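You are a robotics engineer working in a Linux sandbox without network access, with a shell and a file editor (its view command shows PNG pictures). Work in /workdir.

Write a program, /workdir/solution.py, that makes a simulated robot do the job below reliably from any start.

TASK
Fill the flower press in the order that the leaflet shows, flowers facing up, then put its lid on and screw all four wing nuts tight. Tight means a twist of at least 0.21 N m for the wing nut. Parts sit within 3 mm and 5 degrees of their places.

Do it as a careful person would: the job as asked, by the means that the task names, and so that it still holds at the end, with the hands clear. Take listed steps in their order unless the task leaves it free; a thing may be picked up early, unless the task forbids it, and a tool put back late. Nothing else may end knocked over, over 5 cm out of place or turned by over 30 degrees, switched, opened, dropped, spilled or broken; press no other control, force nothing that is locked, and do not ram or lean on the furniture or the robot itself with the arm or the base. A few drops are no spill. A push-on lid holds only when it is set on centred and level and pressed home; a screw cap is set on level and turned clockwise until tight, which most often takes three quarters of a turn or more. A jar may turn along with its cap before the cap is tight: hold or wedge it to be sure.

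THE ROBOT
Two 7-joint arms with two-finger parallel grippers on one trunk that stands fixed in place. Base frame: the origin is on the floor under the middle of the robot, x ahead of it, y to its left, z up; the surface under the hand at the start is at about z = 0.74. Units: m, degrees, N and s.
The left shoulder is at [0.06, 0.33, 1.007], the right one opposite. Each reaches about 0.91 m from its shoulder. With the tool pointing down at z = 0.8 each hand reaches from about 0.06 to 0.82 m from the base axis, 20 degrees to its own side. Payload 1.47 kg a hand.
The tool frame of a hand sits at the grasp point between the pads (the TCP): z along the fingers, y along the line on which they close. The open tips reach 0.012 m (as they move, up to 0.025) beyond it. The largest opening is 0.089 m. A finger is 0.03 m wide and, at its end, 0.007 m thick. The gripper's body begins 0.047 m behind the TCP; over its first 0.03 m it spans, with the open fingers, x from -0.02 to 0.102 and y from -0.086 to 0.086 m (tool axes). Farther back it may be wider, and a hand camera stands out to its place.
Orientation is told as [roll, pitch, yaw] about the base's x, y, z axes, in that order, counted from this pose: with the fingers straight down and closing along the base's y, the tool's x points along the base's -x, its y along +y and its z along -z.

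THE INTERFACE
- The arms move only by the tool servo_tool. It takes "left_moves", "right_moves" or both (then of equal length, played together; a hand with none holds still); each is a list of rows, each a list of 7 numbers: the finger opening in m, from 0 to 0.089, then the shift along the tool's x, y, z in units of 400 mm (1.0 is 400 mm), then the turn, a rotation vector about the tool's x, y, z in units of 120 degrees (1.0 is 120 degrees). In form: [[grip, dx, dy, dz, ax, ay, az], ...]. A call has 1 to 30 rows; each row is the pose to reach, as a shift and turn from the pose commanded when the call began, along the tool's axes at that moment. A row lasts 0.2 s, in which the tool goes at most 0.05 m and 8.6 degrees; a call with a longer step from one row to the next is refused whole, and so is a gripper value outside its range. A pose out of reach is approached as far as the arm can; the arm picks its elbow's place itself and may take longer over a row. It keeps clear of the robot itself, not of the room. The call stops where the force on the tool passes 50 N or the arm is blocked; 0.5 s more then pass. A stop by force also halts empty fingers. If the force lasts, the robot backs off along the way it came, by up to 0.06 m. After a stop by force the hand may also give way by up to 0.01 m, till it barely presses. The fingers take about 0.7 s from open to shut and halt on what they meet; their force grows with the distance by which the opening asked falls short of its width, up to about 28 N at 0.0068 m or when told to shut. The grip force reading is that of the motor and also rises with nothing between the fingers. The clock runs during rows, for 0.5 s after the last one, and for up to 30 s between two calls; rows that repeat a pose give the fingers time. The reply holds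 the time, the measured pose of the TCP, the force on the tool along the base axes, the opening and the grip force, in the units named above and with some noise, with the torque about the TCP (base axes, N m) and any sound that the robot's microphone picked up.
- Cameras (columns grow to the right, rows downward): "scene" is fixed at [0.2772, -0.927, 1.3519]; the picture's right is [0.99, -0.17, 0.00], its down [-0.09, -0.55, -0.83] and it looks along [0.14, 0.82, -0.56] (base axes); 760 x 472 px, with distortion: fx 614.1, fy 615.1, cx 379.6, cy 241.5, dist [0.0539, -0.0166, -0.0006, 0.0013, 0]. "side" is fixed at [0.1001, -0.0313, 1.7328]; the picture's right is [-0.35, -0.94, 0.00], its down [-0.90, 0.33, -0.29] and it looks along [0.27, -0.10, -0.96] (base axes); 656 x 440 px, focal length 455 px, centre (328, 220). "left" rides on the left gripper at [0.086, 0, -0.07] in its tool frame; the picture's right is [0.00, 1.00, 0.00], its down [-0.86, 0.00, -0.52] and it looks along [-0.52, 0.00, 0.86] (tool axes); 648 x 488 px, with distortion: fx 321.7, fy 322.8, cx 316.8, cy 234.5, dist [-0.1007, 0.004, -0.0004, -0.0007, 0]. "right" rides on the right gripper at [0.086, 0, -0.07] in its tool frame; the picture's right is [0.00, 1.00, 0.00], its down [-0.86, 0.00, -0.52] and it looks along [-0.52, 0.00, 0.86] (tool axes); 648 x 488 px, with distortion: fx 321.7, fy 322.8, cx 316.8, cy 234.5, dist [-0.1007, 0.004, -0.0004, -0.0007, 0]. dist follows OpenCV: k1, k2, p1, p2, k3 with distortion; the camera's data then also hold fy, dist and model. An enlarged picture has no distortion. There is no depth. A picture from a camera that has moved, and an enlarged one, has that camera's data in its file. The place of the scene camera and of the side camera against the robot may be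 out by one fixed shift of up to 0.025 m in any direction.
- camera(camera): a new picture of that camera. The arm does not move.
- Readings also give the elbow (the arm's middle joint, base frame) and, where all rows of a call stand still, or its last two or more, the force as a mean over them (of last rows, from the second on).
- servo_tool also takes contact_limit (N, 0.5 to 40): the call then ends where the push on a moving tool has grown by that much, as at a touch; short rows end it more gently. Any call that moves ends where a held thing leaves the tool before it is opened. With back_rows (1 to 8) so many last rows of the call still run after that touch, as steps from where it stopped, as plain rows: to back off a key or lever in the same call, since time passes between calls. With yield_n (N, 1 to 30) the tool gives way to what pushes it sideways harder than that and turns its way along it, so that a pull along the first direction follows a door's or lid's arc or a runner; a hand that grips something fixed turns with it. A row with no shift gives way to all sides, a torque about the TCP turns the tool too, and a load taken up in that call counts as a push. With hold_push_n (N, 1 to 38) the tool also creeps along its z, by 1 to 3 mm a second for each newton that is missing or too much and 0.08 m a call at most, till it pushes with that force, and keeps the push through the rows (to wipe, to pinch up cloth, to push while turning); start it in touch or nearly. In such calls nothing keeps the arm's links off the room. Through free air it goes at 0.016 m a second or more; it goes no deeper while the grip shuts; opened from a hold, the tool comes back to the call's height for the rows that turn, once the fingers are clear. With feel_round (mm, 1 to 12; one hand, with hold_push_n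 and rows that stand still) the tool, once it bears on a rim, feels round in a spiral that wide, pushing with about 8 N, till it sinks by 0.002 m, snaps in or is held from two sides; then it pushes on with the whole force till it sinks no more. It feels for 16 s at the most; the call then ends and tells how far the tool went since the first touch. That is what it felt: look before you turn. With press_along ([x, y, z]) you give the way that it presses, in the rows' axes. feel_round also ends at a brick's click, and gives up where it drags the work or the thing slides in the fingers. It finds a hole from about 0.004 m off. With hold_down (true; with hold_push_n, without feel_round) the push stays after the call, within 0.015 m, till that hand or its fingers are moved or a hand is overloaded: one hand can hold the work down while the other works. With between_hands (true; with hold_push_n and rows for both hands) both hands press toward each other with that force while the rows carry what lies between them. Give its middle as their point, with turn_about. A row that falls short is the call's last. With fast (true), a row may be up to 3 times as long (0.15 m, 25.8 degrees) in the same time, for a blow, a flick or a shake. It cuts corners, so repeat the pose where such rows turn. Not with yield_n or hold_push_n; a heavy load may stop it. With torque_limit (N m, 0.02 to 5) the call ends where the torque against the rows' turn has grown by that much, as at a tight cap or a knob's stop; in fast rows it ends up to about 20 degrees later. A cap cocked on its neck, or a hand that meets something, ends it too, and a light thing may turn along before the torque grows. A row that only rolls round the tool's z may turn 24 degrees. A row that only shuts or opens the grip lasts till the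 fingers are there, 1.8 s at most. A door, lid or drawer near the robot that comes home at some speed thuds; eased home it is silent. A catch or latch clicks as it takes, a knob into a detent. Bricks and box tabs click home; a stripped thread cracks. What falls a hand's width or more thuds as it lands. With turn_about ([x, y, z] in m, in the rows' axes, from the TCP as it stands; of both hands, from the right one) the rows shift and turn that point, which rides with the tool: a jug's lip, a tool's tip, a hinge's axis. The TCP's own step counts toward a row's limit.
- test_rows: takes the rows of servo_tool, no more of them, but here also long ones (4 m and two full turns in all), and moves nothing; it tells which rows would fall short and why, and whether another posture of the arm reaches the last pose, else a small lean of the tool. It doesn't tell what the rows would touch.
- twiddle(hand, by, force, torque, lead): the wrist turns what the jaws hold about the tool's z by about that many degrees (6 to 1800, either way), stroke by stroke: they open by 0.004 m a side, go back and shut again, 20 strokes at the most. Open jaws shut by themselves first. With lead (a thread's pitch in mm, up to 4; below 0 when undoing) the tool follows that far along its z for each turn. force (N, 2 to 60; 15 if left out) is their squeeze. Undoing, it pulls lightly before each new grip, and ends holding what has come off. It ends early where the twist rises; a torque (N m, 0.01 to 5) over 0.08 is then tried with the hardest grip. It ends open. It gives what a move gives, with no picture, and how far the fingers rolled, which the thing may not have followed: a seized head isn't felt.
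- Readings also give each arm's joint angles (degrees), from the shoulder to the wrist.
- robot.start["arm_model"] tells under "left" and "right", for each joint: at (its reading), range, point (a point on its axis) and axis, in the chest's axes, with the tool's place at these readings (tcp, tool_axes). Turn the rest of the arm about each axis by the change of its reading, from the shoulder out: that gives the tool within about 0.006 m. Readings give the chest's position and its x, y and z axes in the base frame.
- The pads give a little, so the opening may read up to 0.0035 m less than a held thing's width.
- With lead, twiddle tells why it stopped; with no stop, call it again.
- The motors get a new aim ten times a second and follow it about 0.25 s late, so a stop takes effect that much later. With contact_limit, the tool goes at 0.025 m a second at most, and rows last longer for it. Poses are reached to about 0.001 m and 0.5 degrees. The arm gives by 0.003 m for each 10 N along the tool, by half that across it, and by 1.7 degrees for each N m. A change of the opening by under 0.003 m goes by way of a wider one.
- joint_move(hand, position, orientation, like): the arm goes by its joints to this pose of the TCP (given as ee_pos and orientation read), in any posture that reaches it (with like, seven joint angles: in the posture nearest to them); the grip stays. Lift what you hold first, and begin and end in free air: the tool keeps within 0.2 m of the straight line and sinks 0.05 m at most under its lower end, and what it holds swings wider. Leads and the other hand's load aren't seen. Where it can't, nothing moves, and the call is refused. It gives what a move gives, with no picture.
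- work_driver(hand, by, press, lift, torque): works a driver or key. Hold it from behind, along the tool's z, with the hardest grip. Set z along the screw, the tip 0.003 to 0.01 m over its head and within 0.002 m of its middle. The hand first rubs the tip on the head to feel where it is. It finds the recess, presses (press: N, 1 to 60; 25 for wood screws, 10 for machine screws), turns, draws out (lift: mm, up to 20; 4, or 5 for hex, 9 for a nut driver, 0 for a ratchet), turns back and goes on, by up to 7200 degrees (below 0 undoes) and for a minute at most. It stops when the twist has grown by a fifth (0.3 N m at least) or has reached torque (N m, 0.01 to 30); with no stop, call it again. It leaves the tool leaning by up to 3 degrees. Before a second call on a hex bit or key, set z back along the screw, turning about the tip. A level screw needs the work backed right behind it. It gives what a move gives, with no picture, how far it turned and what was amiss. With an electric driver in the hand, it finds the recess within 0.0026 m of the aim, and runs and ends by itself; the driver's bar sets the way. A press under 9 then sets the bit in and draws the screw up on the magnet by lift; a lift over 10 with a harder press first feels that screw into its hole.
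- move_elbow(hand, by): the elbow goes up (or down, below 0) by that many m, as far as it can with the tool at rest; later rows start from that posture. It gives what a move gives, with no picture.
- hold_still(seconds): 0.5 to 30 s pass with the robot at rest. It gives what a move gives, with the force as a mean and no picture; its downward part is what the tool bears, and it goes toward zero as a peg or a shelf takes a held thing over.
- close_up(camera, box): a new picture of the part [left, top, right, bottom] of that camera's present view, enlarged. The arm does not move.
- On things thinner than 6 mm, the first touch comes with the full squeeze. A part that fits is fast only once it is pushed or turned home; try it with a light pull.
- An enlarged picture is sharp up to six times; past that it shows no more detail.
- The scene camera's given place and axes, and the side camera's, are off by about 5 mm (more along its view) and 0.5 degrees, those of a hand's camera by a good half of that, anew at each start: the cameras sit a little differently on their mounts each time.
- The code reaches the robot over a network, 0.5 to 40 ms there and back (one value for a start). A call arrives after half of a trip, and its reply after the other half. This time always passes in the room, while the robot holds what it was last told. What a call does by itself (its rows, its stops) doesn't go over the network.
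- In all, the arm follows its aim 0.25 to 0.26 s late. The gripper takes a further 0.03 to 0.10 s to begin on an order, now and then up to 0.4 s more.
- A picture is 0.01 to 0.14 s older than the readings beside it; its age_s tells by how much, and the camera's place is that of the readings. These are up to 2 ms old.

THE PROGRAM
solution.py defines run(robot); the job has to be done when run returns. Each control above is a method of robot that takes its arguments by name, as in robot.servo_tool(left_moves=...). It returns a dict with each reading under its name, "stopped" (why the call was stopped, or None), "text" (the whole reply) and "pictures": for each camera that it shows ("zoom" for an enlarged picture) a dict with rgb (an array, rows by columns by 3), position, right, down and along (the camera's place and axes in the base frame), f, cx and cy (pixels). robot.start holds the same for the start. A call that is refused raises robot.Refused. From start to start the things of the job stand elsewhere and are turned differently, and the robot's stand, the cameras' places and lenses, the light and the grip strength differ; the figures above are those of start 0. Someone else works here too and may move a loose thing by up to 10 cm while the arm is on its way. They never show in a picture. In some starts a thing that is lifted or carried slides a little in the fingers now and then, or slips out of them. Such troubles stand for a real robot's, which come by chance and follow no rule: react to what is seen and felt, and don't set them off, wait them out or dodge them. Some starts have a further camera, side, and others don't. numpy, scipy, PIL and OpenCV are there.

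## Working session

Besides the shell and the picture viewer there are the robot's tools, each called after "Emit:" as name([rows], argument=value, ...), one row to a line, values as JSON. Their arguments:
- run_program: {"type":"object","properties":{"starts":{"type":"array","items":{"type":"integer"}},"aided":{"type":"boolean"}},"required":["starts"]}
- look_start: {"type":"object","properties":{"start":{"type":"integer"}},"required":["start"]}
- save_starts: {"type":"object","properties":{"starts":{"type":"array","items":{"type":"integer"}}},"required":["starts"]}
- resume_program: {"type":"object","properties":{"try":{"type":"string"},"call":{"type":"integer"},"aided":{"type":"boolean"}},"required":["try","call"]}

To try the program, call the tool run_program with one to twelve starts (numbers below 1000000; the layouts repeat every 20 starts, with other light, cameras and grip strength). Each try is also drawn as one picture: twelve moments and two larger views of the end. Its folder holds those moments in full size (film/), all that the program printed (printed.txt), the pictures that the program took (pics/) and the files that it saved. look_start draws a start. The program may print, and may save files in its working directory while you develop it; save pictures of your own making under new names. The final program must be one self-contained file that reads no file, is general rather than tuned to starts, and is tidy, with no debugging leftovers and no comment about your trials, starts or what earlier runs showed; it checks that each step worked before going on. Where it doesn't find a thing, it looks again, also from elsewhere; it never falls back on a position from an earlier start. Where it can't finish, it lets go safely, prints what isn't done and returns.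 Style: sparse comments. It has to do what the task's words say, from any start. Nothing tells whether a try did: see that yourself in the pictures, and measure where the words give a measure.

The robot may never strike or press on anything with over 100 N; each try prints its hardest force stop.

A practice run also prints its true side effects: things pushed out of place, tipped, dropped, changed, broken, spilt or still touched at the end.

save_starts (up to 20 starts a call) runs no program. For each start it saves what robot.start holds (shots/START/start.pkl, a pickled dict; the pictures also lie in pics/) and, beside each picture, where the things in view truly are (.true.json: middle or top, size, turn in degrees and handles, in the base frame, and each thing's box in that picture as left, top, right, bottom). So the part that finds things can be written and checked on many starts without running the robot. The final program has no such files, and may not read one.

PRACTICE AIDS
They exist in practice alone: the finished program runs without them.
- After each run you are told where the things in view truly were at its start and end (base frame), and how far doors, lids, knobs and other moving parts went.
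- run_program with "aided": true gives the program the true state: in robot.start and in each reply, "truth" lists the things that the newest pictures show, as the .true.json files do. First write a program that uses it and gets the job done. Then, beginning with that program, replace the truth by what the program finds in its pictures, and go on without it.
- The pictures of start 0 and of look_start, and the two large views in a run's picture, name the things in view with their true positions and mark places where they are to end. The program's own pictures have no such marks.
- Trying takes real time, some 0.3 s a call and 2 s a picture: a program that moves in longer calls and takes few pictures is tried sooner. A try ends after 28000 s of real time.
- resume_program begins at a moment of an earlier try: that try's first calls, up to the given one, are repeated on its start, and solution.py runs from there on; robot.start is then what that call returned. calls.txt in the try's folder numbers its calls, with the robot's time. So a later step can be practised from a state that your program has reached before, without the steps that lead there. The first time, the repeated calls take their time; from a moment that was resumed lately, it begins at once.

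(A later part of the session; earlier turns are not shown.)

Emit:
run_program(starts=[101,110,140,143,105,112], aided=true)

```text
start 101: the program ran to its end; ended at 496 s after 259 calls; force stops 0; side effects: none; picture: runs/039_start101/film.png
truly, at the start (base frame, m): corrugated card middle [0.51, 0.24, 0.808], turned -90.0 degrees; pansy blotter middle [0.664, -0.26, 0.808], turned -90.0 degrees; corrugated card middle [0.585, 0.24, 0.808], turned -90.0 degrees; fern blotter middle [0.589, -0.4, 0.808], turned -90.0 degrees; corrugated card middle [0.66, 0.24, 0.808], turned -90.0 degrees; marigold blotter middle [0.514, -0.275, 0.808], turned -90.0 degrees; flower press lid middle [0.65, 0.083, 0.76], turned -90.0 degrees; wing nut middle [0.54, 0.308, 0.756], turned -47.0 degrees; wing nut middle [0.759, 0.092, 0.756], turned -174.0 degrees; wing nut middle [0.731, -0.151, 0.756], turned 39.0 degrees; wing nut middle [0.515, 0.035, 0.756], turned -75.0 degrees; flower press base middle [0.63, -0.085, 0.768], turned -90.0 degrees; flower press drawing board middle [0.62, -0.085, 0.75], turned -90.0 degrees
truly, at the end (base frame, m): corrugated card middle [0.51, 0.24, 0.808], turned -90.0 degrees; pansy blotter middle [0.63, -0.087, 0.761], turned -90.0 degrees; corrugated card middle [0.585, 0.24, 0.808], turned -90.0 degrees; fern blotter middle [0.59, -0.4, 0.808], turned -90.0 degrees; corrugated card middle [0.631, -0.086, 0.758], turned -87.0 degrees; marigold blotter middle [0.515, -0.275, 0.808], turned -90.0 degrees; flower press lid middle [0.65, 0.083, 0.76], turned -90.0 degrees; wing nut middle [0.54, 0.308, 0.756], turned -47.0 degrees; wing nut middle [0.759, 0.092, 0.756], turned -174.0 degrees; wing nut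 middle [0.731, -0.151, 0.756], turned 39.0 degrees; wing nut middle [0.515, 0.035, 0.756], turned -75.0 degrees; flower press base middle [0.63, -0.085, 0.768], turned -90.0 degrees; flower press drawing board middle [0.62, -0.085, 0.75], turned -90.0 degrees; flower press leaflet middle [0.921, -0.109, 0.873], turned -93.0 degrees

start 110: the program ran to its end; ended at 468 s after 248 calls; force stops 0; side effects: none; picture: runs/039_start110/film.png
truly, at the start (base frame, m): corrugated card middle [0.51, 0.14, 0.808], turned -90.0 degrees; pansy blotter middle [0.665, -0.36, 0.808], turned -90.0 degrees; corrugated card middle [0.585, 0.14, 0.808], turned -90.0 degrees; fern blotter middle [0.59, -0.5, 0.808], turned -90.0 degrees; corrugated card middle [0.66, 0.14, 0.808], turned -90.0 degrees; marigold blotter middle [0.515, -0.375, 0.808], turned -90.0 degrees; flower press lid middle [0.69, -0.019, 0.76], turned 99.0 degrees; wing nut middle [0.701, -0.302, 0.756], turned -156.0 degrees; wing nut middle [0.557, -0.341, 0.756], turned -37.0 degrees; wing nut middle [0.448, -0.105, 0.748], turned -153.0 degrees; wing nut middle [0.565, -0.286, 0.756], turned 71.0 degrees; flower press base middle [0.63, -0.185, 0.768], turned -90.0 degrees; flower press drawing board middle [0.62, -0.185, 0.75], turned -90.0 degrees
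truly, at the end (base frame, m): corrugated card middle [0.509, 0.14, 0.808], turned -90.0 degrees; pansy blotter middle [0.629, -0.187, 0.761], turned -89.0 degrees; corrugated card middle [0.584, 0.14, 0.808], turned -90.0 degrees; fern blotter middle [0.59, -0.5, 0.808], turned -90.0 degrees; corrugated card middle [0.629, -0.185, 0.758], turned -90.0 degrees; marigold blotter middle [0.515, -0.375, 0.808], turned -90.0 degrees; flower press lid middle [0.689, -0.019, 0.76], turned 99.0 degrees; wing nut middle [0.701, -0.301, 0.756], turned -156.0 degrees; wing nut middle [0.557, -0.341, 0.756], turned -37.0 degrees; wing nut middle [0.448, -0.105, 0.748], turned -153.0 degrees; wing nut middle [0.565, -0.286, 0.756], turned 71.0 degrees; flower press base middle [0.629, -0.185, 0.768], turned -90.0 degrees; flower press drawing board middle [0.619, -0.185, 0.75], turned -90.0 degrees; flower press leaflet middle [0.919, -0.105, 0.873], turned -86.0 degrees

start 140: the program ran to its end; ended at 444 s after 233 calls; force stops 0; side effects: none; picture: runs/039_start140/film.png
truly, at the start (base frame, m): corrugated card middle [0.36, 0.14, 0.808], turned -90.0 degrees; pansy blotter middle [0.514, -0.36, 0.808], turned -90.0 degrees; corrugated card middle [0.435, 0.14, 0.808], turned -90.0 degrees; fern blotter middle [0.439, -0.5, 0.808], turned -90.0 degrees; corrugated card middle [0.51, 0.14, 0.808], turned -90.0 degrees; marigold blotter middle [0.364, -0.375, 0.808], turned -90.0 degrees; flower press lid middle [0.5, -0.017, 0.76], turned -90.0 degrees; wing nut middle [0.484, -0.317, 0.756], turned 111.0 degrees; wing nut middle [0.605, -0.035, 0.756], turned -135.0 degrees; wing nut middle [0.356, 0.052, 0.756], turned -106.0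 degrees; wing nut middle [0.419, -0.291, 0.756], turned 136.0 degrees; flower press base middle [0.48, -0.185, 0.768], turned -90.0 degrees; flower press drawing board middle [0.47, -0.185, 0.75], turned -90.0 degrees; flower press leaflet middle [0.771, -0.114, 0.873], turned -92.0 degrees
truly, at the end (base frame, m): corrugated card middle [0.36, 0.14, 0.808], turned -90.0 degrees; pansy blotter middle [0.479, -0.184, 0.761], turned -90.0 degrees; corrugated card middle [0.435, 0.14, 0.808], turned -90.0 degrees; fern blotter middle [0.439, -0.5, 0.808], turned -90.0 degrees; corrugated card middle [0.478, -0.185, 0.758], turned -91.0 degrees; marigold blotter middle [0.364, -0.375, 0.808], turned -90.0 degrees; flower press lid middle [0.5, -0.017, 0.76], turned -90.0 degrees; wing nut middle [0.483, -0.317, 0.756], turned 111.0 degrees; wing nut middle [0.605, -0.035, 0.756], turned -135.0 degrees; wing nut middle [0.356, 0.052, 0.756], turned -106.0 degrees; wing nut middle [0.418, -0.291, 0.756], turned 136.0 degrees; flower press base middle [0.48, -0.185, 0.768], turned -90.0 degrees; flower press drawing board middle [0.469, -0.185, 0.75], turned -90.0 degrees; flower press leaflet middle [0.771, -0.114, 0.873], turned -92.0 degrees

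start 143: the program ran to its end; ended at 390 s after 205 calls; force stops 0; side effects: none; picture: runs/039_start143/film.png
truly, at the start (base frame, m): corrugated card middle [0.46, 0.09, 0.808], turned -90.0 degrees; pansy blotter middle [0.614, -0.41, 0.808], turned -90.0 degrees; corrugated card middle [0.535, 0.09, 0.808], turned -90.0 degrees; fern blotter middle [0.539, -0.55, 0.808], turned -90.0 degrees; corrugated card middle [0.61, 0.09, 0.808], turned -90.0 degrees; marigold blotter middle [0.464, -0.425, 0.808], turned -90.0 degrees; flower press lid middle [0.6, -0.067, 0.76], turned -90.0 degrees; wing nut middle [0.641, 0.084, 0.756], turned -68.0 degrees; wing nut middle [0.674, -0.386, 0.756], turned -90.0 degrees; wing nut middle [0.484, -0.312, 0.756], turned -54.0 degrees; wing nut middle [0.683, -0.231, 0.756], turned 164.0 degrees; flower press base middle [0.58, -0.235, 0.768], turned -90.0 degrees; flower press drawing board middle [0.57, -0.235, 0.75], turned -90.0 degrees; flower press leaflet middle [0.86, -0.294, 0.873], turned -87.0 degrees
truly, at the end (base frame, m): corrugated card middle [0.46, 0.09, 0.808], turned -90.0 degrees; pansy blotter middle [0.578, -0.236, 0.761], turned -90.0 degrees; corrugated card middle [0.535, 0.09, 0.808], turned -90.0 degrees; fern blotter middle [0.539, -0.55, 0.808], turned -90.0 degrees; corrugated card middle [0.578, -0.234, 0.758], turned -90.0 degrees; marigold blotter middle [0.464, -0.425, 0.808], turned -90.0 degrees; flower press lid middle [0.599, -0.067, 0.76], turned -90.0 degrees; wing nut middle [0.641, 0.084, 0.756], turned -68.0 degrees; wing nut middle [0.673, -0.386, 0.756], turned -91.0 degrees; wing nut middle [0.483, -0.312, 0.756], turned -54.0 degrees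; wing nut middle [0.682, -0.231, 0.756], turned 164.0 degrees; flower press base middle [0.579, -0.235, 0.768], turned -90.0 degrees; flower press drawing board middle [0.569, -0.235, 0.75], turned -90.0 degrees; flower press leaflet middle [0.86, -0.294, 0.873], turned -87.0 degrees

start 105: the program ran to its end; ended at 868 s after 397 calls; force stops 0; side effects: none; picture: runs/039_start105/film.png
truly, at the start (base frame, m): corrugated card middle [0.31, 0.19, 0.808], turned -90.0 degrees; pansy blotter middle [0.465, -0.31, 0.808], turned -90.0 degrees; corrugated card middle [0.385, 0.19, 0.808], turned -90.0 degrees; fern blotter middle [0.39, -0.45, 0.808], turned -90.0 degrees; corrugated card middle [0.46, 0.19, 0.808], turned -90.0 degrees; marigold blotter middle [0.315, -0.325, 0.808], turned -90.0 degrees; flower press lid middle [0.422, 0.032, 0.76], turned 160.0 degrees; wing nut middle [0.249, -0.15, 0.748], turned -48.0 degrees; wing nut middle [0.412, -0.272, 0.756], turned 135.0 degrees; wing nut middle [0.533, -0.324, 0.756], turned 76.0 degrees; wing nut middle [0.437, -0.521, 0.756], turned 6.0 degrees; flower press base middle [0.43, -0.135, 0.768], turned -90.0 degrees; flower press drawing board middle [0.42, -0.135, 0.75], turned -90.0 degrees; flower press leaflet middle [0.727, -0.174, 0.873], turned -92.0 degrees
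truly, at the end (base frame, m): corrugated card middle [0.31, 0.19, 0.808], turned -90.0 degrees; pansy blotter middle [0.473, -0.434, 0.749], turned -73.0 degrees; corrugated card middle [0.385, 0.19, 0.808], turned -90.0 degrees; fern blotter middle [0.39, -0.45, 0.808], turned -90.0 degrees; corrugated card middle [0.428, -0.135, 0.758], turned -90.0 degrees; marigold blotter middle [0.315, -0.325, 0.808], turned -90.0 degrees; flower press lid middle [0.422, 0.032, 0.76], turned 160.0 degrees; wing nut middle [0.249, -0.15, 0.748], turned -48.0 degrees; wing nut middle [0.412, -0.272, 0.756], turned 135.0 degrees; wing nut middle [0.533, -0.324, 0.756], turned 76.0 degrees; wing nut middle [0.437, -0.521, 0.756], turned 6.0 degrees; flower press base middle [0.43, -0.135, 0.768], turned -90.0 degrees; flower press drawing board middle [0.42, -0.135, 0.75], turned -90.0 degrees; flower press leaflet middle [0.727, -0.174, 0.873], turned -92.0 degrees
EXC ~~~~~~~~~~~~^^^^^^^^^^^^^^^^^^^^^^^^^^^^^^^^^^^^^^
  File "solution.py", line 1909, in g
    try: r = f(*a, **k)
             ~^^^^^^^^^
  File "solution.py", line 1865, in scoop_sheet
    if NS[0] > 5: raise RuntimeError('enough')
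                  ^^^^^^^^^^^^^^^^^^^^^^^^^^^^
RuntimeError: enough

start 112: the program ran to its end; ended at 663 s after 337 calls; force stops 0; side effects: none; picture: runs/039_start112/film.png
truly, at the start (base frame, m): corrugated card middle [0.41, 0.29, 0.808], turned -90.0 degrees; pansy blotter middle [0.564, -0.21, 0.808], turned -90.0 degrees; corrugated card middle [0.485, 0.29, 0.808], turned -90.0 degrees; fern blotter middle [0.489, -0.35, 0.808], turned -90.0 degrees; corrugated card middle [0.56, 0.29, 0.808], turned -90.0 degrees; marigold blotter middle [0.414, -0.225, 0.808], turned -90.0 degrees; flower press lid middle [0.55, 0.133, 0.76], turned -90.0 degrees; wing nut middle [0.459, -0.131, 0.756], turned -52.0 degrees; wing nut middle [0.592, 0.24, 0.756], turned -115.0 degrees; wing nut middle [0.399, -0.31, 0.756], turned -7.0 degrees; wing nut middle [0.346, -0.218, 0.748], turned -24.0 degrees; flower press base middle [0.53, -0.035, 0.768], turned -90.0 degrees; flower press drawing board middle [0.52, -0.035, 0.75], turned -90.0 degrees
truly, at the end (base frame, m): corrugated card middle [0.423, 0.288, 0.808], turned -91.0 degrees; pansy blotter middle [0.444, 0.171, 0.754], turned -141.0 degrees; corrugated card middle [0.498, 0.287, 0.808], turned -91.0 degrees; fern blotter middle [0.494, -0.353, 0.808], turned -91.0 degrees; corrugated card middle [0.539, -0.041, 0.758], turned -89.0 degrees; marigold blotter middle [0.421, -0.227, 0.808], turned -91.0 degrees; flower press lid middle [0.56, 0.13, 0.76], turned -91.0 degrees; wing nut middle [0.466, -0.133, 0.756], turned -53.0 degrees; wing nut middle [0.603, 0.236, 0.756], turned -115.0 degrees; wing nut middle [0.404, -0.311, 0.756], turned -7.0 degrees;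 wing nut middle [0.346, -0.218, 0.748], turned -24.0 degrees; flower press base middle [0.539, -0.039, 0.768], turned -91.0 degrees; flower press drawing board middle [0.529, -0.038, 0.75], turned -91.0 degrees; flower press leaflet middle [0.819, 0.064, 0.873], turned -89.0 degrees
EXC ~~~~~~~~~~~~^^^^^^^^^^^^^^^^^^^^^^^^^^^^^^^^^^^^^^
  File "solution.py", line 1909, in g
    try: r = f(*a, **k)
             ~^^^^^^^^^
  File "solution.py", line 1865, in scoop_sheet
    if NS[0] > 5: raise RuntimeError('enough')
                  ^^^^^^^^^^^^^^^^^^^^^^^^^^^^
RuntimeError: enough
```

```bash
cd /workdir; for s in 101 110 140 143 105 112; do echo == $s; grep -E "TRUTH|square_up \(|hand_over \(|SETDOWN|NO SPOT|LOOSE|push \(.*True|REFUSED|out of reach|left the tool|leant|TROUBLE in place" runs/039_start$s/log.txt | grep -v "no edge" | cut -c1-150 | uniq | head -24; done
```

```text
== 101
   #88 t167 square_up () -> None
   #90 t169 square_up () -> None
   TRUTH [0.63, -0.085, 0.768] -90.0 card 0,-1,1 y-87 t0
   #115 t219 hand_over (right P(20.4,-0.0,69.1|88.8,17.3,-17.3)) -> P(11.6,0.0,71.0|-89.5,11.0,11.0)
TROUBLE in place_sheet own stop q [ -7  47  17  80  66  88 -58] [-27 -18  -1 119   0  79 -58]
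   LOOSE rel [  4. 129.  16.] yaw -11 tilt 16 | truth pans 4,129,15 y-100 t16
SETDOWN flat 0.0 P(53.9,-279.8,-9.0|0.0,0.0,47.2)
TROUBLE in place_sheet own set-down q [34 69 24 56 53  3 18] [-26 -18  -1 119   0  79 -58]
   LOOSE rel [  56. -279.   -7.] yaw 41 tilt 0 | truth pans 54,-280,-8 y-49 t0
     #201 t393 push (P(55.5,-279.3,-7.1|0.2,-0.2,41.3) [ 0.0375 -0.065   0.    ]) -> True
   LOOSE rel [  91. -344.   -7.] yaw 30 tilt 0 | truth pans 89,-345,-8 y-60 t0
   #243 t468 hand_over (right P(-0.0,0.0,91.4|84.9,-35.2,35.2)) -> P(11.2,0.0,69.2|-89.5,11.0,11.0)
   TRUTH [0.63, -0.085, 0.768] -90.0 pans 0,-2,4 y-90 t0 | card 1,-1,1 y-87 t0
== 110
   #101 t202 square_up () -> None
   TRUTH [0.629, -0.185, 0.768] -90.0 card 0,0,1 y-90 t0
SETDOWN flat 0.0 P(-96.8,147.9,-9.0|0.0,0.0,-48.6)
TROUBLE in place_sheet own set-down q [-26 -18  -2 119   0  79 -57] [-36  15  50 142 105  38 -49]
   LOOSE rel [-96. 145.  -7.] yaw -46 tilt 0 | truth pans -96,145,-8 y-136 t0
TROUBLE in place_sheet the left hand does not hold what it should q [-59 -64 124 134  44  -7 134] [-27 -18  -1 119   0  79 -58]
   LOOSE rel [-96. 145.  -7.] yaw -46 tilt 0 | truth pans -96,145,-8 y-136 t0
TROUBLE in place_sheet the right hand does not hold what it should q [-25 -18  -2 119   0  79 -57] [-67 -56 131 144  47 -20 128]
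   LOOSE rel [-94. 145.  -7.] yaw -47 tilt 0 | truth pans -94,145,-8 y-136 t0
REFUSED joint_move it found no way there; nothing moved
   #229 t439 hand_over (right P(19.3,0.0,92.8|87.8,-23.5,23.5)) -> P(11.5,-0.0,71.1|-89.5,11.0,11.0)
   TRUTH [0.629, -0.185, 0.768] -90.0 pans 0,-2,4 y-89 t0 | card 0,0,1 y-90 t0
== 140
   #115 t220 square_up () -> None
   TRUTH [0.48, -0.185, 0.768] -90.0 card -1,0,1 y-90 t0
   #141 t270 hand_over (right P(15.6,-0.0,67.5|88.8,17.3,-17.3)) -> P(10.5,-0.0,70.4|-89.5,10.9,10.9)
TROUBLE in place_sheet own stop q [  5  22   6 118  79  87 -73] [-26 -18  -1 119   0  79 -58]
   LOOSE rel [-14. 153.  12.] yaw -14 tilt 16 | truth pans -13,153,10 y-103 t16
NO SPOT
   #198 t379 hand_over (right P(0.0,0.0,72.2|69.3,69.3,-69.3)) -> P(-1.8,-0.0,71.6|-69.3,-69.2,-69.2)
   #217 t416 hand_over (left P(-1.8,0.0,71.6|-69.3,-69.2,-69.2)) -> P(11.7,0.0,68.1|89.5,10.9,-10.9)
   TRUTH [0.48, -0.185, 0.768] -90.0 pans -1,1,4 y-90 t0 | card -2,0,1 y-91 t0
== 143
   #99 t191 square_up () -> None
   TRUTH [0.579, -0.235, 0.768] -90.0 card 0,0,1 y-90 t0
SETDOWN flat 0.0 P(64.0,-325.1,-9.0|0.0,0.0,-44.8)
TROUBLE in place_sheet own set-down q [-26 -18  -1 119   0  79 -57] [-58  66  21  54  34  92 -19]
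   LOOSE rel [  64. -330.   -7.] yaw -43 tilt 0 | truth pans 63,-329,-8 y-133 t0
     #148 t288 push (P(63.8,-330.1,-6.8|0.1,-0.1,-42.9) [-0.0173 -0.01    0.    ]) -> True
   LOOSE rel [  45. -338.   -6.] yaw -49 tilt 0 | truth pans 45,-337,-8 y-139 t0
   #190 t364 hand_over (right P(-39.1,0.0,88.4|89.4,11.8,-11.8)) -> P(10.8,0.0,70.0|-89.5,10.8,10.8)
   TRUTH [0.579, -0.235, 0.768] -90.0 pans -1,-1,4 y-90 t0 | card -1,1,1 y-90 t0
== 105
   #114 t226 square_up () -> None
   TRUTH [0.43, -0.135, 0.768] -90.0 card -2,0,1 y-90 t0
   #145 t286 hand_over (right P(18.0,-0.0,66.3|88.8,17.2,-17.2)) -> P(12.5,-0.0,70.8|-89.5,11.0,11.0)
TROUBLE in place_sheet own stop q [  9  14   0 129  79  88 -77] [-26 -18  -1 119   0  79 -57]
   LOOSE rel [  5. 133.  13.] yaw -16 tilt 16 | truth pans 5,133,12 y-106 t16
SETDOWN flat 0.0 P(55.9,-306.7,-9.0|0.0,0.0,8.7)
TROUBLE in place_sheet own set-down q [36 62 36 72 53  4 -3] [-26 -18  -1 119   0  79 -58]
   LOOSE rel [  56. -304.   -6.] yaw 9 tilt 0 | truth pans 55,-304,-8 y-81 t0
     #238 t500 push (P(56.0,-304.1,-6.3|-0.0,0.0,8.8) [-0.0104  0.0386  0.    ]) -> True
   LOOSE rel [  42. -268.   -6.] yaw 15 tilt 0 | truth pans 41,-268,-8 y-75 t0
     #290 t612 push (P(41.9,-268.4,-6.5|-0.1,0.1,15.1) [ 0.055  -0.0953  0.    ]) -> True
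   LOOSE rel [  53. -289.   -6.] yaw 20 tilt 0 | truth pans 52,-289,-8 y-71 t0
     #331 t717 push (P(53.5,-288.9,-6.4|-0.1,0.4,19.5) [-0.0125  0.0217  0.    ]) -> True
   LOOSE rel [  50. -284.   -6.] yaw 19 tilt 0 | truth pans 49,-284,-8 y-71 t0
     #373 t824 push (P(49.9,-284.3,-6.4|0.0,0.0,19.1) [-0.   -0.03  0.  ]) -> True
   LOOSE rel [  43. -299.   -7.] yaw 17 tilt 0 | truth pans 42,-299,-8 y-73 t0
TROUBLE in place_sheet enough q [-25 -18  -3 119  -1  79 -57] [ -20  -24   18  144   -4   51 -114]
== 112
   TRUTH [0.531, -0.037, 0.768] -90.0 card 0,-2,1 y-89 t0
SETDOWN lid 0.1444805194805195 P(-81.0,185.3,-9.0|0.0,0.0,-61.9)
TROUBLE in place_sheet own set-down q [-27 -18  -1 119   0  79 -58] [ 59  11  -7 137 176  28 -73]
   LOOSE rel [-80. 181.   0.] yaw -59 tilt 5 | truth pans -80,181,-2 y-149 t5
     #150 t313 push (P(-79.9,181.2,0.0|3.1,-4.7,-58.8) [-0.0177  0.0177  0.    ]) -> True
   LOOSE rel [-98. 197.  -1.] yaw -54 tilt 5 | truth pans -97,198,-3 y-144 t5
TROUBLE in rub the right arm did not get through: out of reach q [-27 -18  -1 119   0  79 -58] [ 30  35  36  93 -23  60 -92]
TROUBLE in push the right arm did not get through: out of reach q [-27 -18  -1 119   0  79 -58] [ 30  35  36  93 -23  60 -92]
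TROUBLE in push_to_edge the right arm did not get through: out of reach q [-27 -18  -1 119   0  79 -58] [ 30  35  36  93 -23  60 -92]
TROUBLE in scoop_sheet the right arm did not get through: out of reach q [-27 -18  -1 119   0  79 -58] [ 30  35  36  93 -23  60 -92]
TROUBLE in retrieve_sheet the right arm did not get through: out of reach q [-27 -18  -1 119   0  79 -58] [ 30  35  36  93 -23  60 -92]
TROUBLE in place_sheet the right arm did not get through: out of reach q [-27 -18  -1 119   0  79 -58] [ 30  35  36  93 -23  60 -92]
   LOOSE rel [-86. 196.  -1.] yaw -53 tilt 5 | truth pans -86,196,-3 y-143 t5
     #236 t488 push (P(-86.1,195.8,-1.1|3.1,-4.2,-52.8) [0.   0.01 0.  ]) -> True
   LOOSE rel [-89. 207.  -2.] yaw -51 tilt 5 | truth pans -88,208,-3 y-141 t5
TROUBLE in place_sheet enough q [-13 -20  49 133   1  58 -74] [-26 -18  -2 119   0  79 -57]
```

```bash
cd /workdir && ls && wc -l src/*.py && cat build.sh && ls runs | tail -30
```

```text
build.sh
cal.pkl
cal2.pkl
dev
drops.pkl
ds.py
e1.py
e2.py
e3.py
e4.py
e5.py
ed.py
final_036.py
fv.py
lg.py
log.txt
m.py
meas.py
mkcal.py
mock.py
mockall.sh
mont.py
pics
runs
shots
show.py
solution.py
src
src_old10
src_old11
src_old12
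src_old13
src_old14
src_old6
src_old7
src_old8
src_old9
start0
strip.py
summ.py
summ2.py
t1.py
t2.py
t3.py
tb.py
tb2.py
tb3.py
tb4.py
tb5.py
tc1.py
tc2.py
tdbg.py
tdbg2.py
tdbg3.py
th1.py
th2.py
th3.py
tl.py
tl2.py
tn.py
tn2.py
tn3.py
tn4.py
tn5.py
to1.py
to2.py
tp0.py
tp1.py
tp2.py
tp3.py
tp4.py
tp5.py
tq1.py
tr1.py
tr2.py
ts1.py
ts2.py
tt1.py
tt2.py
tt3.py
tt4.py
tt5.py
tt6.py
tt7.py
tt8.py
tt9.py
tu1.py
tu2.py
tu3.py
tu4.py
tu5.py
tu6.py
tu7.py
tv.py
tv1.py
tv2.py
tv3.py
tv4.py
tw1.py
tw2.py
tx1.py
tx2.py
tx3.py
tx4.py
tx5.py
tx6.py
tx7.py
tx8.py
v
  359 src/a_core.py
  427 src/b_vision.py
 1006 src/c_job.py
 1792 total
#!/bin/bash
cd /workdir
if [ "$1" = final ]; then cat src/a_core.py src/b_vision.py src/c_job.py > solution.py
else cat src/a_core.py src/b_vision.py src/c_job.py dev/hooks.py dev/opts.py ${1:+dev/$1.py} dev/spy.py > solution.py; fi
python3 -m pyflakes solution.py 2>/dev/null | head; python3 -c "import ast;ast.parse(open('solution.py').read())"
035_start231
035_start241
035_start243
035_start247
035_start248
036_start252
036_start253
036_start254
036_start255
036_start256
036_start257
036_start258
036_start259
036_start260
036_start261
036_start262
036_start263
037_start261
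038_start100
038_start181
038_start183
038_start190
038_start191
038_start194
039_start101
039_start105
039_start110
039_start112
039_start140
039_start143
```

```bash
cd /workdir && cat src/a_core.py
```

```text
"""Fill a flower press as its leaflet shows, put its lid on and tighten the four wing nuts."""
import contextlib
import functools
import itertools

import cv2
import numpy as np
from scipy import ndimage
from scipy.optimize import least_squares, minimize
from scipy.spatial import KDTree
from scipy.spatial.transform import Rotation

X, Y, Z = np.eye(3)
DOWN = np.diag([-1.0, 1.0, -1.0])

# The robot
OPEN = 0.089
TIP, FINGER = 0.0242, 0.0067
SPREAD_TIP = 0.021  # the fingers are shorter when opened to 0.06
WRIST = 0.247
REACH = 0.695
HIGH = 1.02
LENS = np.array([0.086, 0.0, -0.07])
SIGHT = np.array([-0.342, 0.0, 0.940])

# The kit
TABLE = 0.74
BOARD = 0.008
PLATE, PLATE_HALF = 0.009, 0.066
BOLT_AT, BOLT_HEIGHT = 0.053, 0.031
SHEET_HALF, CHAMFER = 0.06, 0.02
CARD, BLOTTER = 0.003, 0.002
PITCH = 0.001
TORQUE = 0.21 + 0.11  # tight, with a margin for the wrist's sensor
CORNERS = (-1, -1), (1, 1), (1, -1), (-1, 1)


class Trouble(Exception):
    """A step did not work."""


def vec(*values):
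    return np.array(values, float)


def unit(v):
    return v / np.linalg.norm(v)


def rot(axis, degrees):
    return Rotation.from_rotvec(np.radians(degrees) * unit(axis)).as_matrix()


def turn_of(R):
    return np.degrees(Rotation.from_matrix(R).as_rotvec())


def heading(v):
    return np.degrees(np.arctan2(v[1], v[0]))


def wrap(angle, period=360):
    return (angle + period / 2) % period - period / 2


def swing(a, b):
    """The least rotation that takes direction a to direction b."""
    axis = np.cross(a, b)
    if np.linalg.norm(axis) < 1e-9:
        return np.eye(3)
    return rot(axis, np.degrees(np.arctan2(np.linalg.norm(axis), a @ b)))


def tilt(pose):
    return np.degrees(np.arccos(np.clip(pose.R[2, 2], -1, 1)))


def down(yaw):
    return rot(Z, yaw) @ DOWN


class Pose:
    def __init__(self, p=(0, 0, 0), R=np.eye(3)):
        self.p, self.R = np.array(p, float), np.array(R, float)

    def __matmul__(self, other):
        if isinstance(other, Pose):
            return Pose(self @ other.p, self.R @ other.R)
        return other @ self.R.T + self.p

    def __add__(self, shift):
        return Pose(self.p + shift, self.R)

    def inverse(self):
        return Pose(-self.R.T @ self.p, self.R.T)

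    def slid(self, x, y, degrees=0.0, z=0.0):
        """The pose after a shift along its own axes and a turn about its own z."""
        return self @ Pose((x, y, z), rot(Z, degrees))

    @property
    def yaw(self):
        return heading(self.R[:, 0])


class View:
    """A picture with the pose of its camera."""

    def __init__(self, picture, correction=Pose(), balance=1.0):
        self.rgb = cv2.GaussianBlur((picture["rgb"] * balance).astype(np.float32), (0, 0), 0.7)
        axes = np.array([picture["right"], picture["down"], picture["along"]]).T
        self.given = Pose(picture["position"], Rotation.from_matrix(axes).as_matrix())
        self.camera = self.given @ correction
        self.focal = vec(picture["f"], picture.get("fy", picture["f"]))
        self.centre = vec(picture["cx"], picture["cy"])
        self.dist = picture.get("dist", np.zeros(5))

    def project(self, points, camera=None):
        local = (camera or self.camera).inverse() @ points
        x, y = np.moveaxis(local[..., :2] / np.maximum(local[..., 2:], 1e-3), -1, 0)
        k1, k2, p1, p2, k3 = self.dist
        r2 = np.minimum(x * x + y * y, 2.5)
        k = 1 + r2 * (k1 + r2 * (k2 + r2 * k3))
        bent = [x * k + 2 * p1 * x * y + p2 * (r2 + 2 * x * x), y * k + p1 * (r2 + 2 * y * y) + 2 * p2 * x * y]
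        return np.stack(bent, -1) * self.focal + self.centre

    def sample(self, pixels):
        """Colours at these pixels, NaN outside the picture."""
        return cv2.remap(self.rgb, pixels.astype(np.float32), None, cv2.INTER_LINEAR, borderValue=(np.nan,) * 3)

    def flat(self, plane, half, step):
        """The picture redrawn on a plane (rows along its x, columns along its y), with the points drawn."""
        a, b = (np.arange(-h, h + step / 2, step) for h in half)
        points = plane @ np.stack(np.meshgrid(a, b, [0.0], indexing="ij"), -1)[:, :, 0]
        return self.sample(self.project(points)), points


class Arm:
    def __init__(self, robot, name):
        self.robot, self.name = robot, name
        self.side = 1 if name == "left" else -1
        self.shoulder = np.array(robot.start["chest position"]) + vec(0.06, 0.33 * self.side, 0)
        self.correction, self.balance, self.bias, self.base = Pose(), 1.0, np.zeros(3), None
        self.read(robot.start)
        self.aim, self.opening = self.pose, OPEN

    def read(self, reply):
        R = Rotation.from_euler("xyz", reply[self.name + "_orientation"], degrees=True).as_matrix()
        self.pose = Pose(reply[self.name + "_ee_pos"] + self.bias, R @ DOWN)
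        self.width = reply[self.name + "_width"]
        self.force = np.array(reply[self.name + "_ft_force"])
        self.moment = np.array(reply[self.name + "_moment"])
        self.joints = joints = reply[self.name + "_joint angles"]
        self.last_joint, self.wound = joints[6], abs(joints[0]) > 90 or abs(joints[4]) > 135 or joints[5] < 0
        self.stopped = reply["stopped"]

    def stretch(self, pose):
        return np.linalg.norm(pose @ (-WRIST * Z) - self.shoulder)

    def twist(self, pose, last_joint=0.0):
        """The yaw of a tool pose, counted so that the last joint stands nearest to this angle."""
        yaw = heading((swing(pose.R[:, 2], -Z) @ pose.R @ DOWN)[:, 0])
        middle = heading(pose @ (-WRIST * Z) - self.shoulder) + (180 + last_joint) * self.side
        return middle + wrap(yaw - middle)

    def reaches(self, pose):
        wrist = pose @ (-WRIST * Z) - self.shoulder
        last_joint = self.twist(pose) - heading(wrist) - 180 * self.side
        clear = wrist[0] > 0.13 and min(np.hypot(wrist[0], wrist[1] + y) for y in (0, 0.66 * self.side)) > 0.2
        return self.stretch(pose) < REACH and clear and abs(last_joint) < 165

    def within_reach(self, pose):
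        """The pose, drawn toward the shoulder as far as need be."""
        return pose + max(0, self.stretch(pose) - REACH) * unit(self.shoulder - pose @ (-WRIST * Z))

    def arrived(self, distance, degrees):
        error = self.aim.inverse() @ self.pose
        return np.linalg.norm(error.p) < distance and np.linalg.norm(turn_of(error.R)) < degrees

    def wait(self, seconds):
        self.read(self.robot.hold_still(seconds=seconds))

    def play(self, steps, **limits):
        """Run through (pose, opening) steps; False if a call was stopped."""
        while steps:
            back, rows, last = self.aim.inverse(), [], np.zeros(3)
            for pose, opening in steps[:30]:
                step = back @ pose
                turn = turn_of(step.R)
                if np.linalg.norm(turn - last) > 90:
                    turn -= 360 * unit(turn)
                rows.append([float(v) for v in (opening, *step.p / 0.4, *turn / 120)])
                last = turn
            (self.aim, self.opening), steps = steps[len(rows) - 1], steps[len(rows):]
            self.read(self.robot.servo_tool(**{self.name + "_moves": rows}, **limits))
            if not self.stopped and not self.arrived(0.003, 2):
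                self.wait(1.5)
            if self.stopped or not self.arrived(0.012, 4):
                self.aim = self.pose
                return False
            # Rows count from the commanded pose, which is only known through the measured one.
            error, trust = self.aim.inverse() @ self.pose, 0.2 if self.arrived(0.0025, 2) else 0.9
            self.aim = self.aim @ Pose(trust * error.p, Rotation.from_rotvec(0.6 * turn_of(error.R), True).as_matrix())
        return True

    @staticmethod
    def line(start, goal, turn, step):
        def between(k):
            z = unit(start.R[:, 2] * (1 - k) + goal.R[:, 2] * k)
            return Pose(start.p + (goal.p - start.p) * k, swing(-Z, z) @ down(turn[0] + (turn[1] - turn[0]) * k))

        count = max(1, int(np.ceil(np.linalg.norm(goal.p - start.p) / step)))
        while True:
            poses = [between(k) for k in np.linspace(0, 1, count + 1)]
            largest = max(np.linalg.norm(turn_of(a.R.T @ b.R)) for a, b in zip(poses, poses[1:]))
            if largest < 8.4:
                return poses[1:]
            count = max(count + 1, int(count * largest / 8.4))

    def way(self, goals, step):
        poses, yaw = [self.aim], self.twist(self.aim, self.last_joint)
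        for goal in goals:
            turn = self.twist(goal) - yaw
            turn = wrap(turn) if abs(wrap(turn)) < 6 else turn
            poses += self.line(poses[-1], goal, (yaw, yaw + turn), step)
            yaw += turn
        return poses[1:]

    def attempt(self, *goals, opening=None, step=0.048, rest=0, **limits):
        opening, poses = self.opening if opening is None else opening, self.way(goals, step)
        return self.play([(pose, opening) for pose in poses + poses[-1:] * rest], **limits)

    def move(self, *goals, **options):
        if not self.attempt(*goals, **options):
            raise self.failure()

    def failure(self):
        return Trouble(f"the {self.name} arm did not get through: {self.stopped or 'out of reach'}")

    def settle(self, goal, within=0.0007, tries=5, **options):
        """Go to a pose and aim anew until the hand is measured to be there."""
        self.move(goal, rest=1, **options)
        for _ in range(tries):
            miss = self.pose.p - goal.p
            if np.linalg.norm(miss * (1, 1, 0.6)) < within:
                break
            again = Pose(self.aim.p - 0.5 * miss, goal.R)
            self.move(again + 0.002 * Z, again, rest=1)

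    def touch(self, depth, force=3, step=0.001):
        """Go down until something is met; False if nothing is."""
        self.attempt(self.aim + -depth * Z, step=step, contact_limit=force)
        return bool(self.stopped)

    def press(self, force, steps=None, **limits):
        """Push lightly along the tool, standing still or through these steps."""
        self.play(steps or [(self.aim, self.opening)] * 6, hold_push_n=force, **limits)
        self.aim = self.pose

    def grip(self, opening):
        self.play([(self.aim, opening)])

    def check_grip(self, least, most):
        if not least < self.width < most:
            self.grip(min(most + 0.02, OPEN))
            raise Trouble(f"the {self.name} hand does not hold what it should")

    def high_way(self, goal, height):
        """Poses that lead to a goal with the TCP at this height or above, as far as the arm reaches."""
        low = [pose for pose in (self.aim, goal) if pose.p[2] < height - 0.005]
        return [self.within_reach(pose + (height - pose.p[2]) * Z) for pose in low] + [goal]

    def travel(self, goal, height, **options):
        """Go to a pose by a high way; an arm that has wound itself up is unwound at the parking place."""
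        if self.wound:
            self.park()
        if not self.attempt(*self.high_way(goal, height), **options):
            if self.stopped:
                raise self.failure()
            self.park()
            self.move(*self.high_way(goal, height), **options)

    def viewpoint(self, target, eye, roll=None):
        """The tool pose that has the camera at eye, or as near as the arm reaches, looking at target.

        At roll 0 the camera is on the shoulder's side of the hand, at 180 on the far side."""
        while True:
            out = (eye - self.shoulder) * vec(1, 1, 0)
            turned = np.interp(np.linalg.norm(out), (0.3, 0.55), (60, 170)) if roll is None else roll
            R = down(heading(out) + self.side * turned)
            R = swing(R @ SIGHT, unit(target - eye)) @ R
            pose = Pose(eye - R @ LENS, R)
            if self.stretch(pose) < REACH:
                return pose
            eye = eye - 0.01 * unit(out)

    def picture(self, target=None, radius=None):
        """The whole view, or an enlarged one of the ball of this radius round the target."""
        if radius is None:
            reply = self.robot.camera(camera=self.name)
            self.lens = View(reply["pictures"][self.name])
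            self.lens.camera = self.pose.inverse() @ self.lens.camera
            return View(reply["pictures"][self.name], self.correction, self.balance)
        local = self.pose.inverse() @ target
        size = vec(*self.lens.rgb.shape[1::-1])
        half = np.minimum(self.lens.focal[0] * radius / np.linalg.norm(local - LENS) * vec(4 / 3, 1), size / 2 - 2)
        middle = np.clip(self.lens.project(local), half + 1, size - half - 1)
        box = [int(v) for v in (*(middle - half), *(middle + half))]
        reply = self.robot.close_up(camera=self.name, box=box)
        return View(reply["pictures"]["zoom"], self.correction, self.balance)

    def wake(self):
        """Take the hand to a known posture, and match its readings to the place given for its camera."""
        self.park()
        self.wait(0.5)
        self.bias = self.bias + self.picture().given.p - self.pose @ LENS

    def look(self, target, eye, radius=None, roll=None, height=0.93):
        self.travel(self.viewpoint(target, eye, roll), height, opening=OPEN, rest=2)
        return self.picture(target, radius)

    def pose_at(self, joints):
        model = self.robot.start["arm_model"][self.name]
        pose = Pose(self.robot.start["chest position"])
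        for turn, point, axis in zip(np.subtract(joints, model["at"]), model["point"], model["axis"]):
            pose = pose @ Pose(point, rot(vec(*axis), turn)) @ Pose(point).inverse()
        return pose @ Pose(model["tcp"], Rotation.from_matrix(model["tool_axes"]).as_matrix().T)

    def by_joints(self, goal, posture):
        """Go to a pose in the posture nearest to this one; False if the robot finds no way."""
        angles = Rotation.from_matrix(goal.R @ DOWN).as_euler("xyz", degrees=True)
        try:
            self.read(self.robot.joint_move(hand=self.name, position=goal.p.tolist(), orientation=angles.tolist(),
                                            like=vec(*posture).tolist()))
        except self.robot.Refused:
            return False
        self.aim = self.pose if self.stopped else goal
        return True

    def fly(self, goal, posture):
        """Go through free air to a pose, by the joints if possible, so that the arm unwinds."""
        if self.aim.p[2] < HIGH - 0.02:
            self.attempt(self.within_reach(self.aim + (HIGH - self.aim.p[2]) * Z))
            if self.stopped or self.pose.p[2] < 0.9:
                raise self.failure()
        for joints in np.linspace(self.joints, posture, 5)[1:]:
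            if self.by_joints(goal, posture):
                return
            if self.wound and self.pose_at(joints).p[2] > 0.95:
                self.by_joints(self.pose_at(joints), joints)
        self.move(goal)

    def park(self):
        place = Pose(self.shoulder + vec(0.34, 0.18 * self.side, 0.06), down(150 * self.side))
        if self.wound or np.linalg.norm(self.aim.p - place.p) > 0.01:
            self.attempt(*self.high_way(Pose(place.p, swing(self.aim.R[:, 2], -Z) @ self.aim.R), 0.98))
            if self.stopped:
                raise self.failure()
            self.fly(place, (-28, 0, 0, 110, 0, 70, -58))
```

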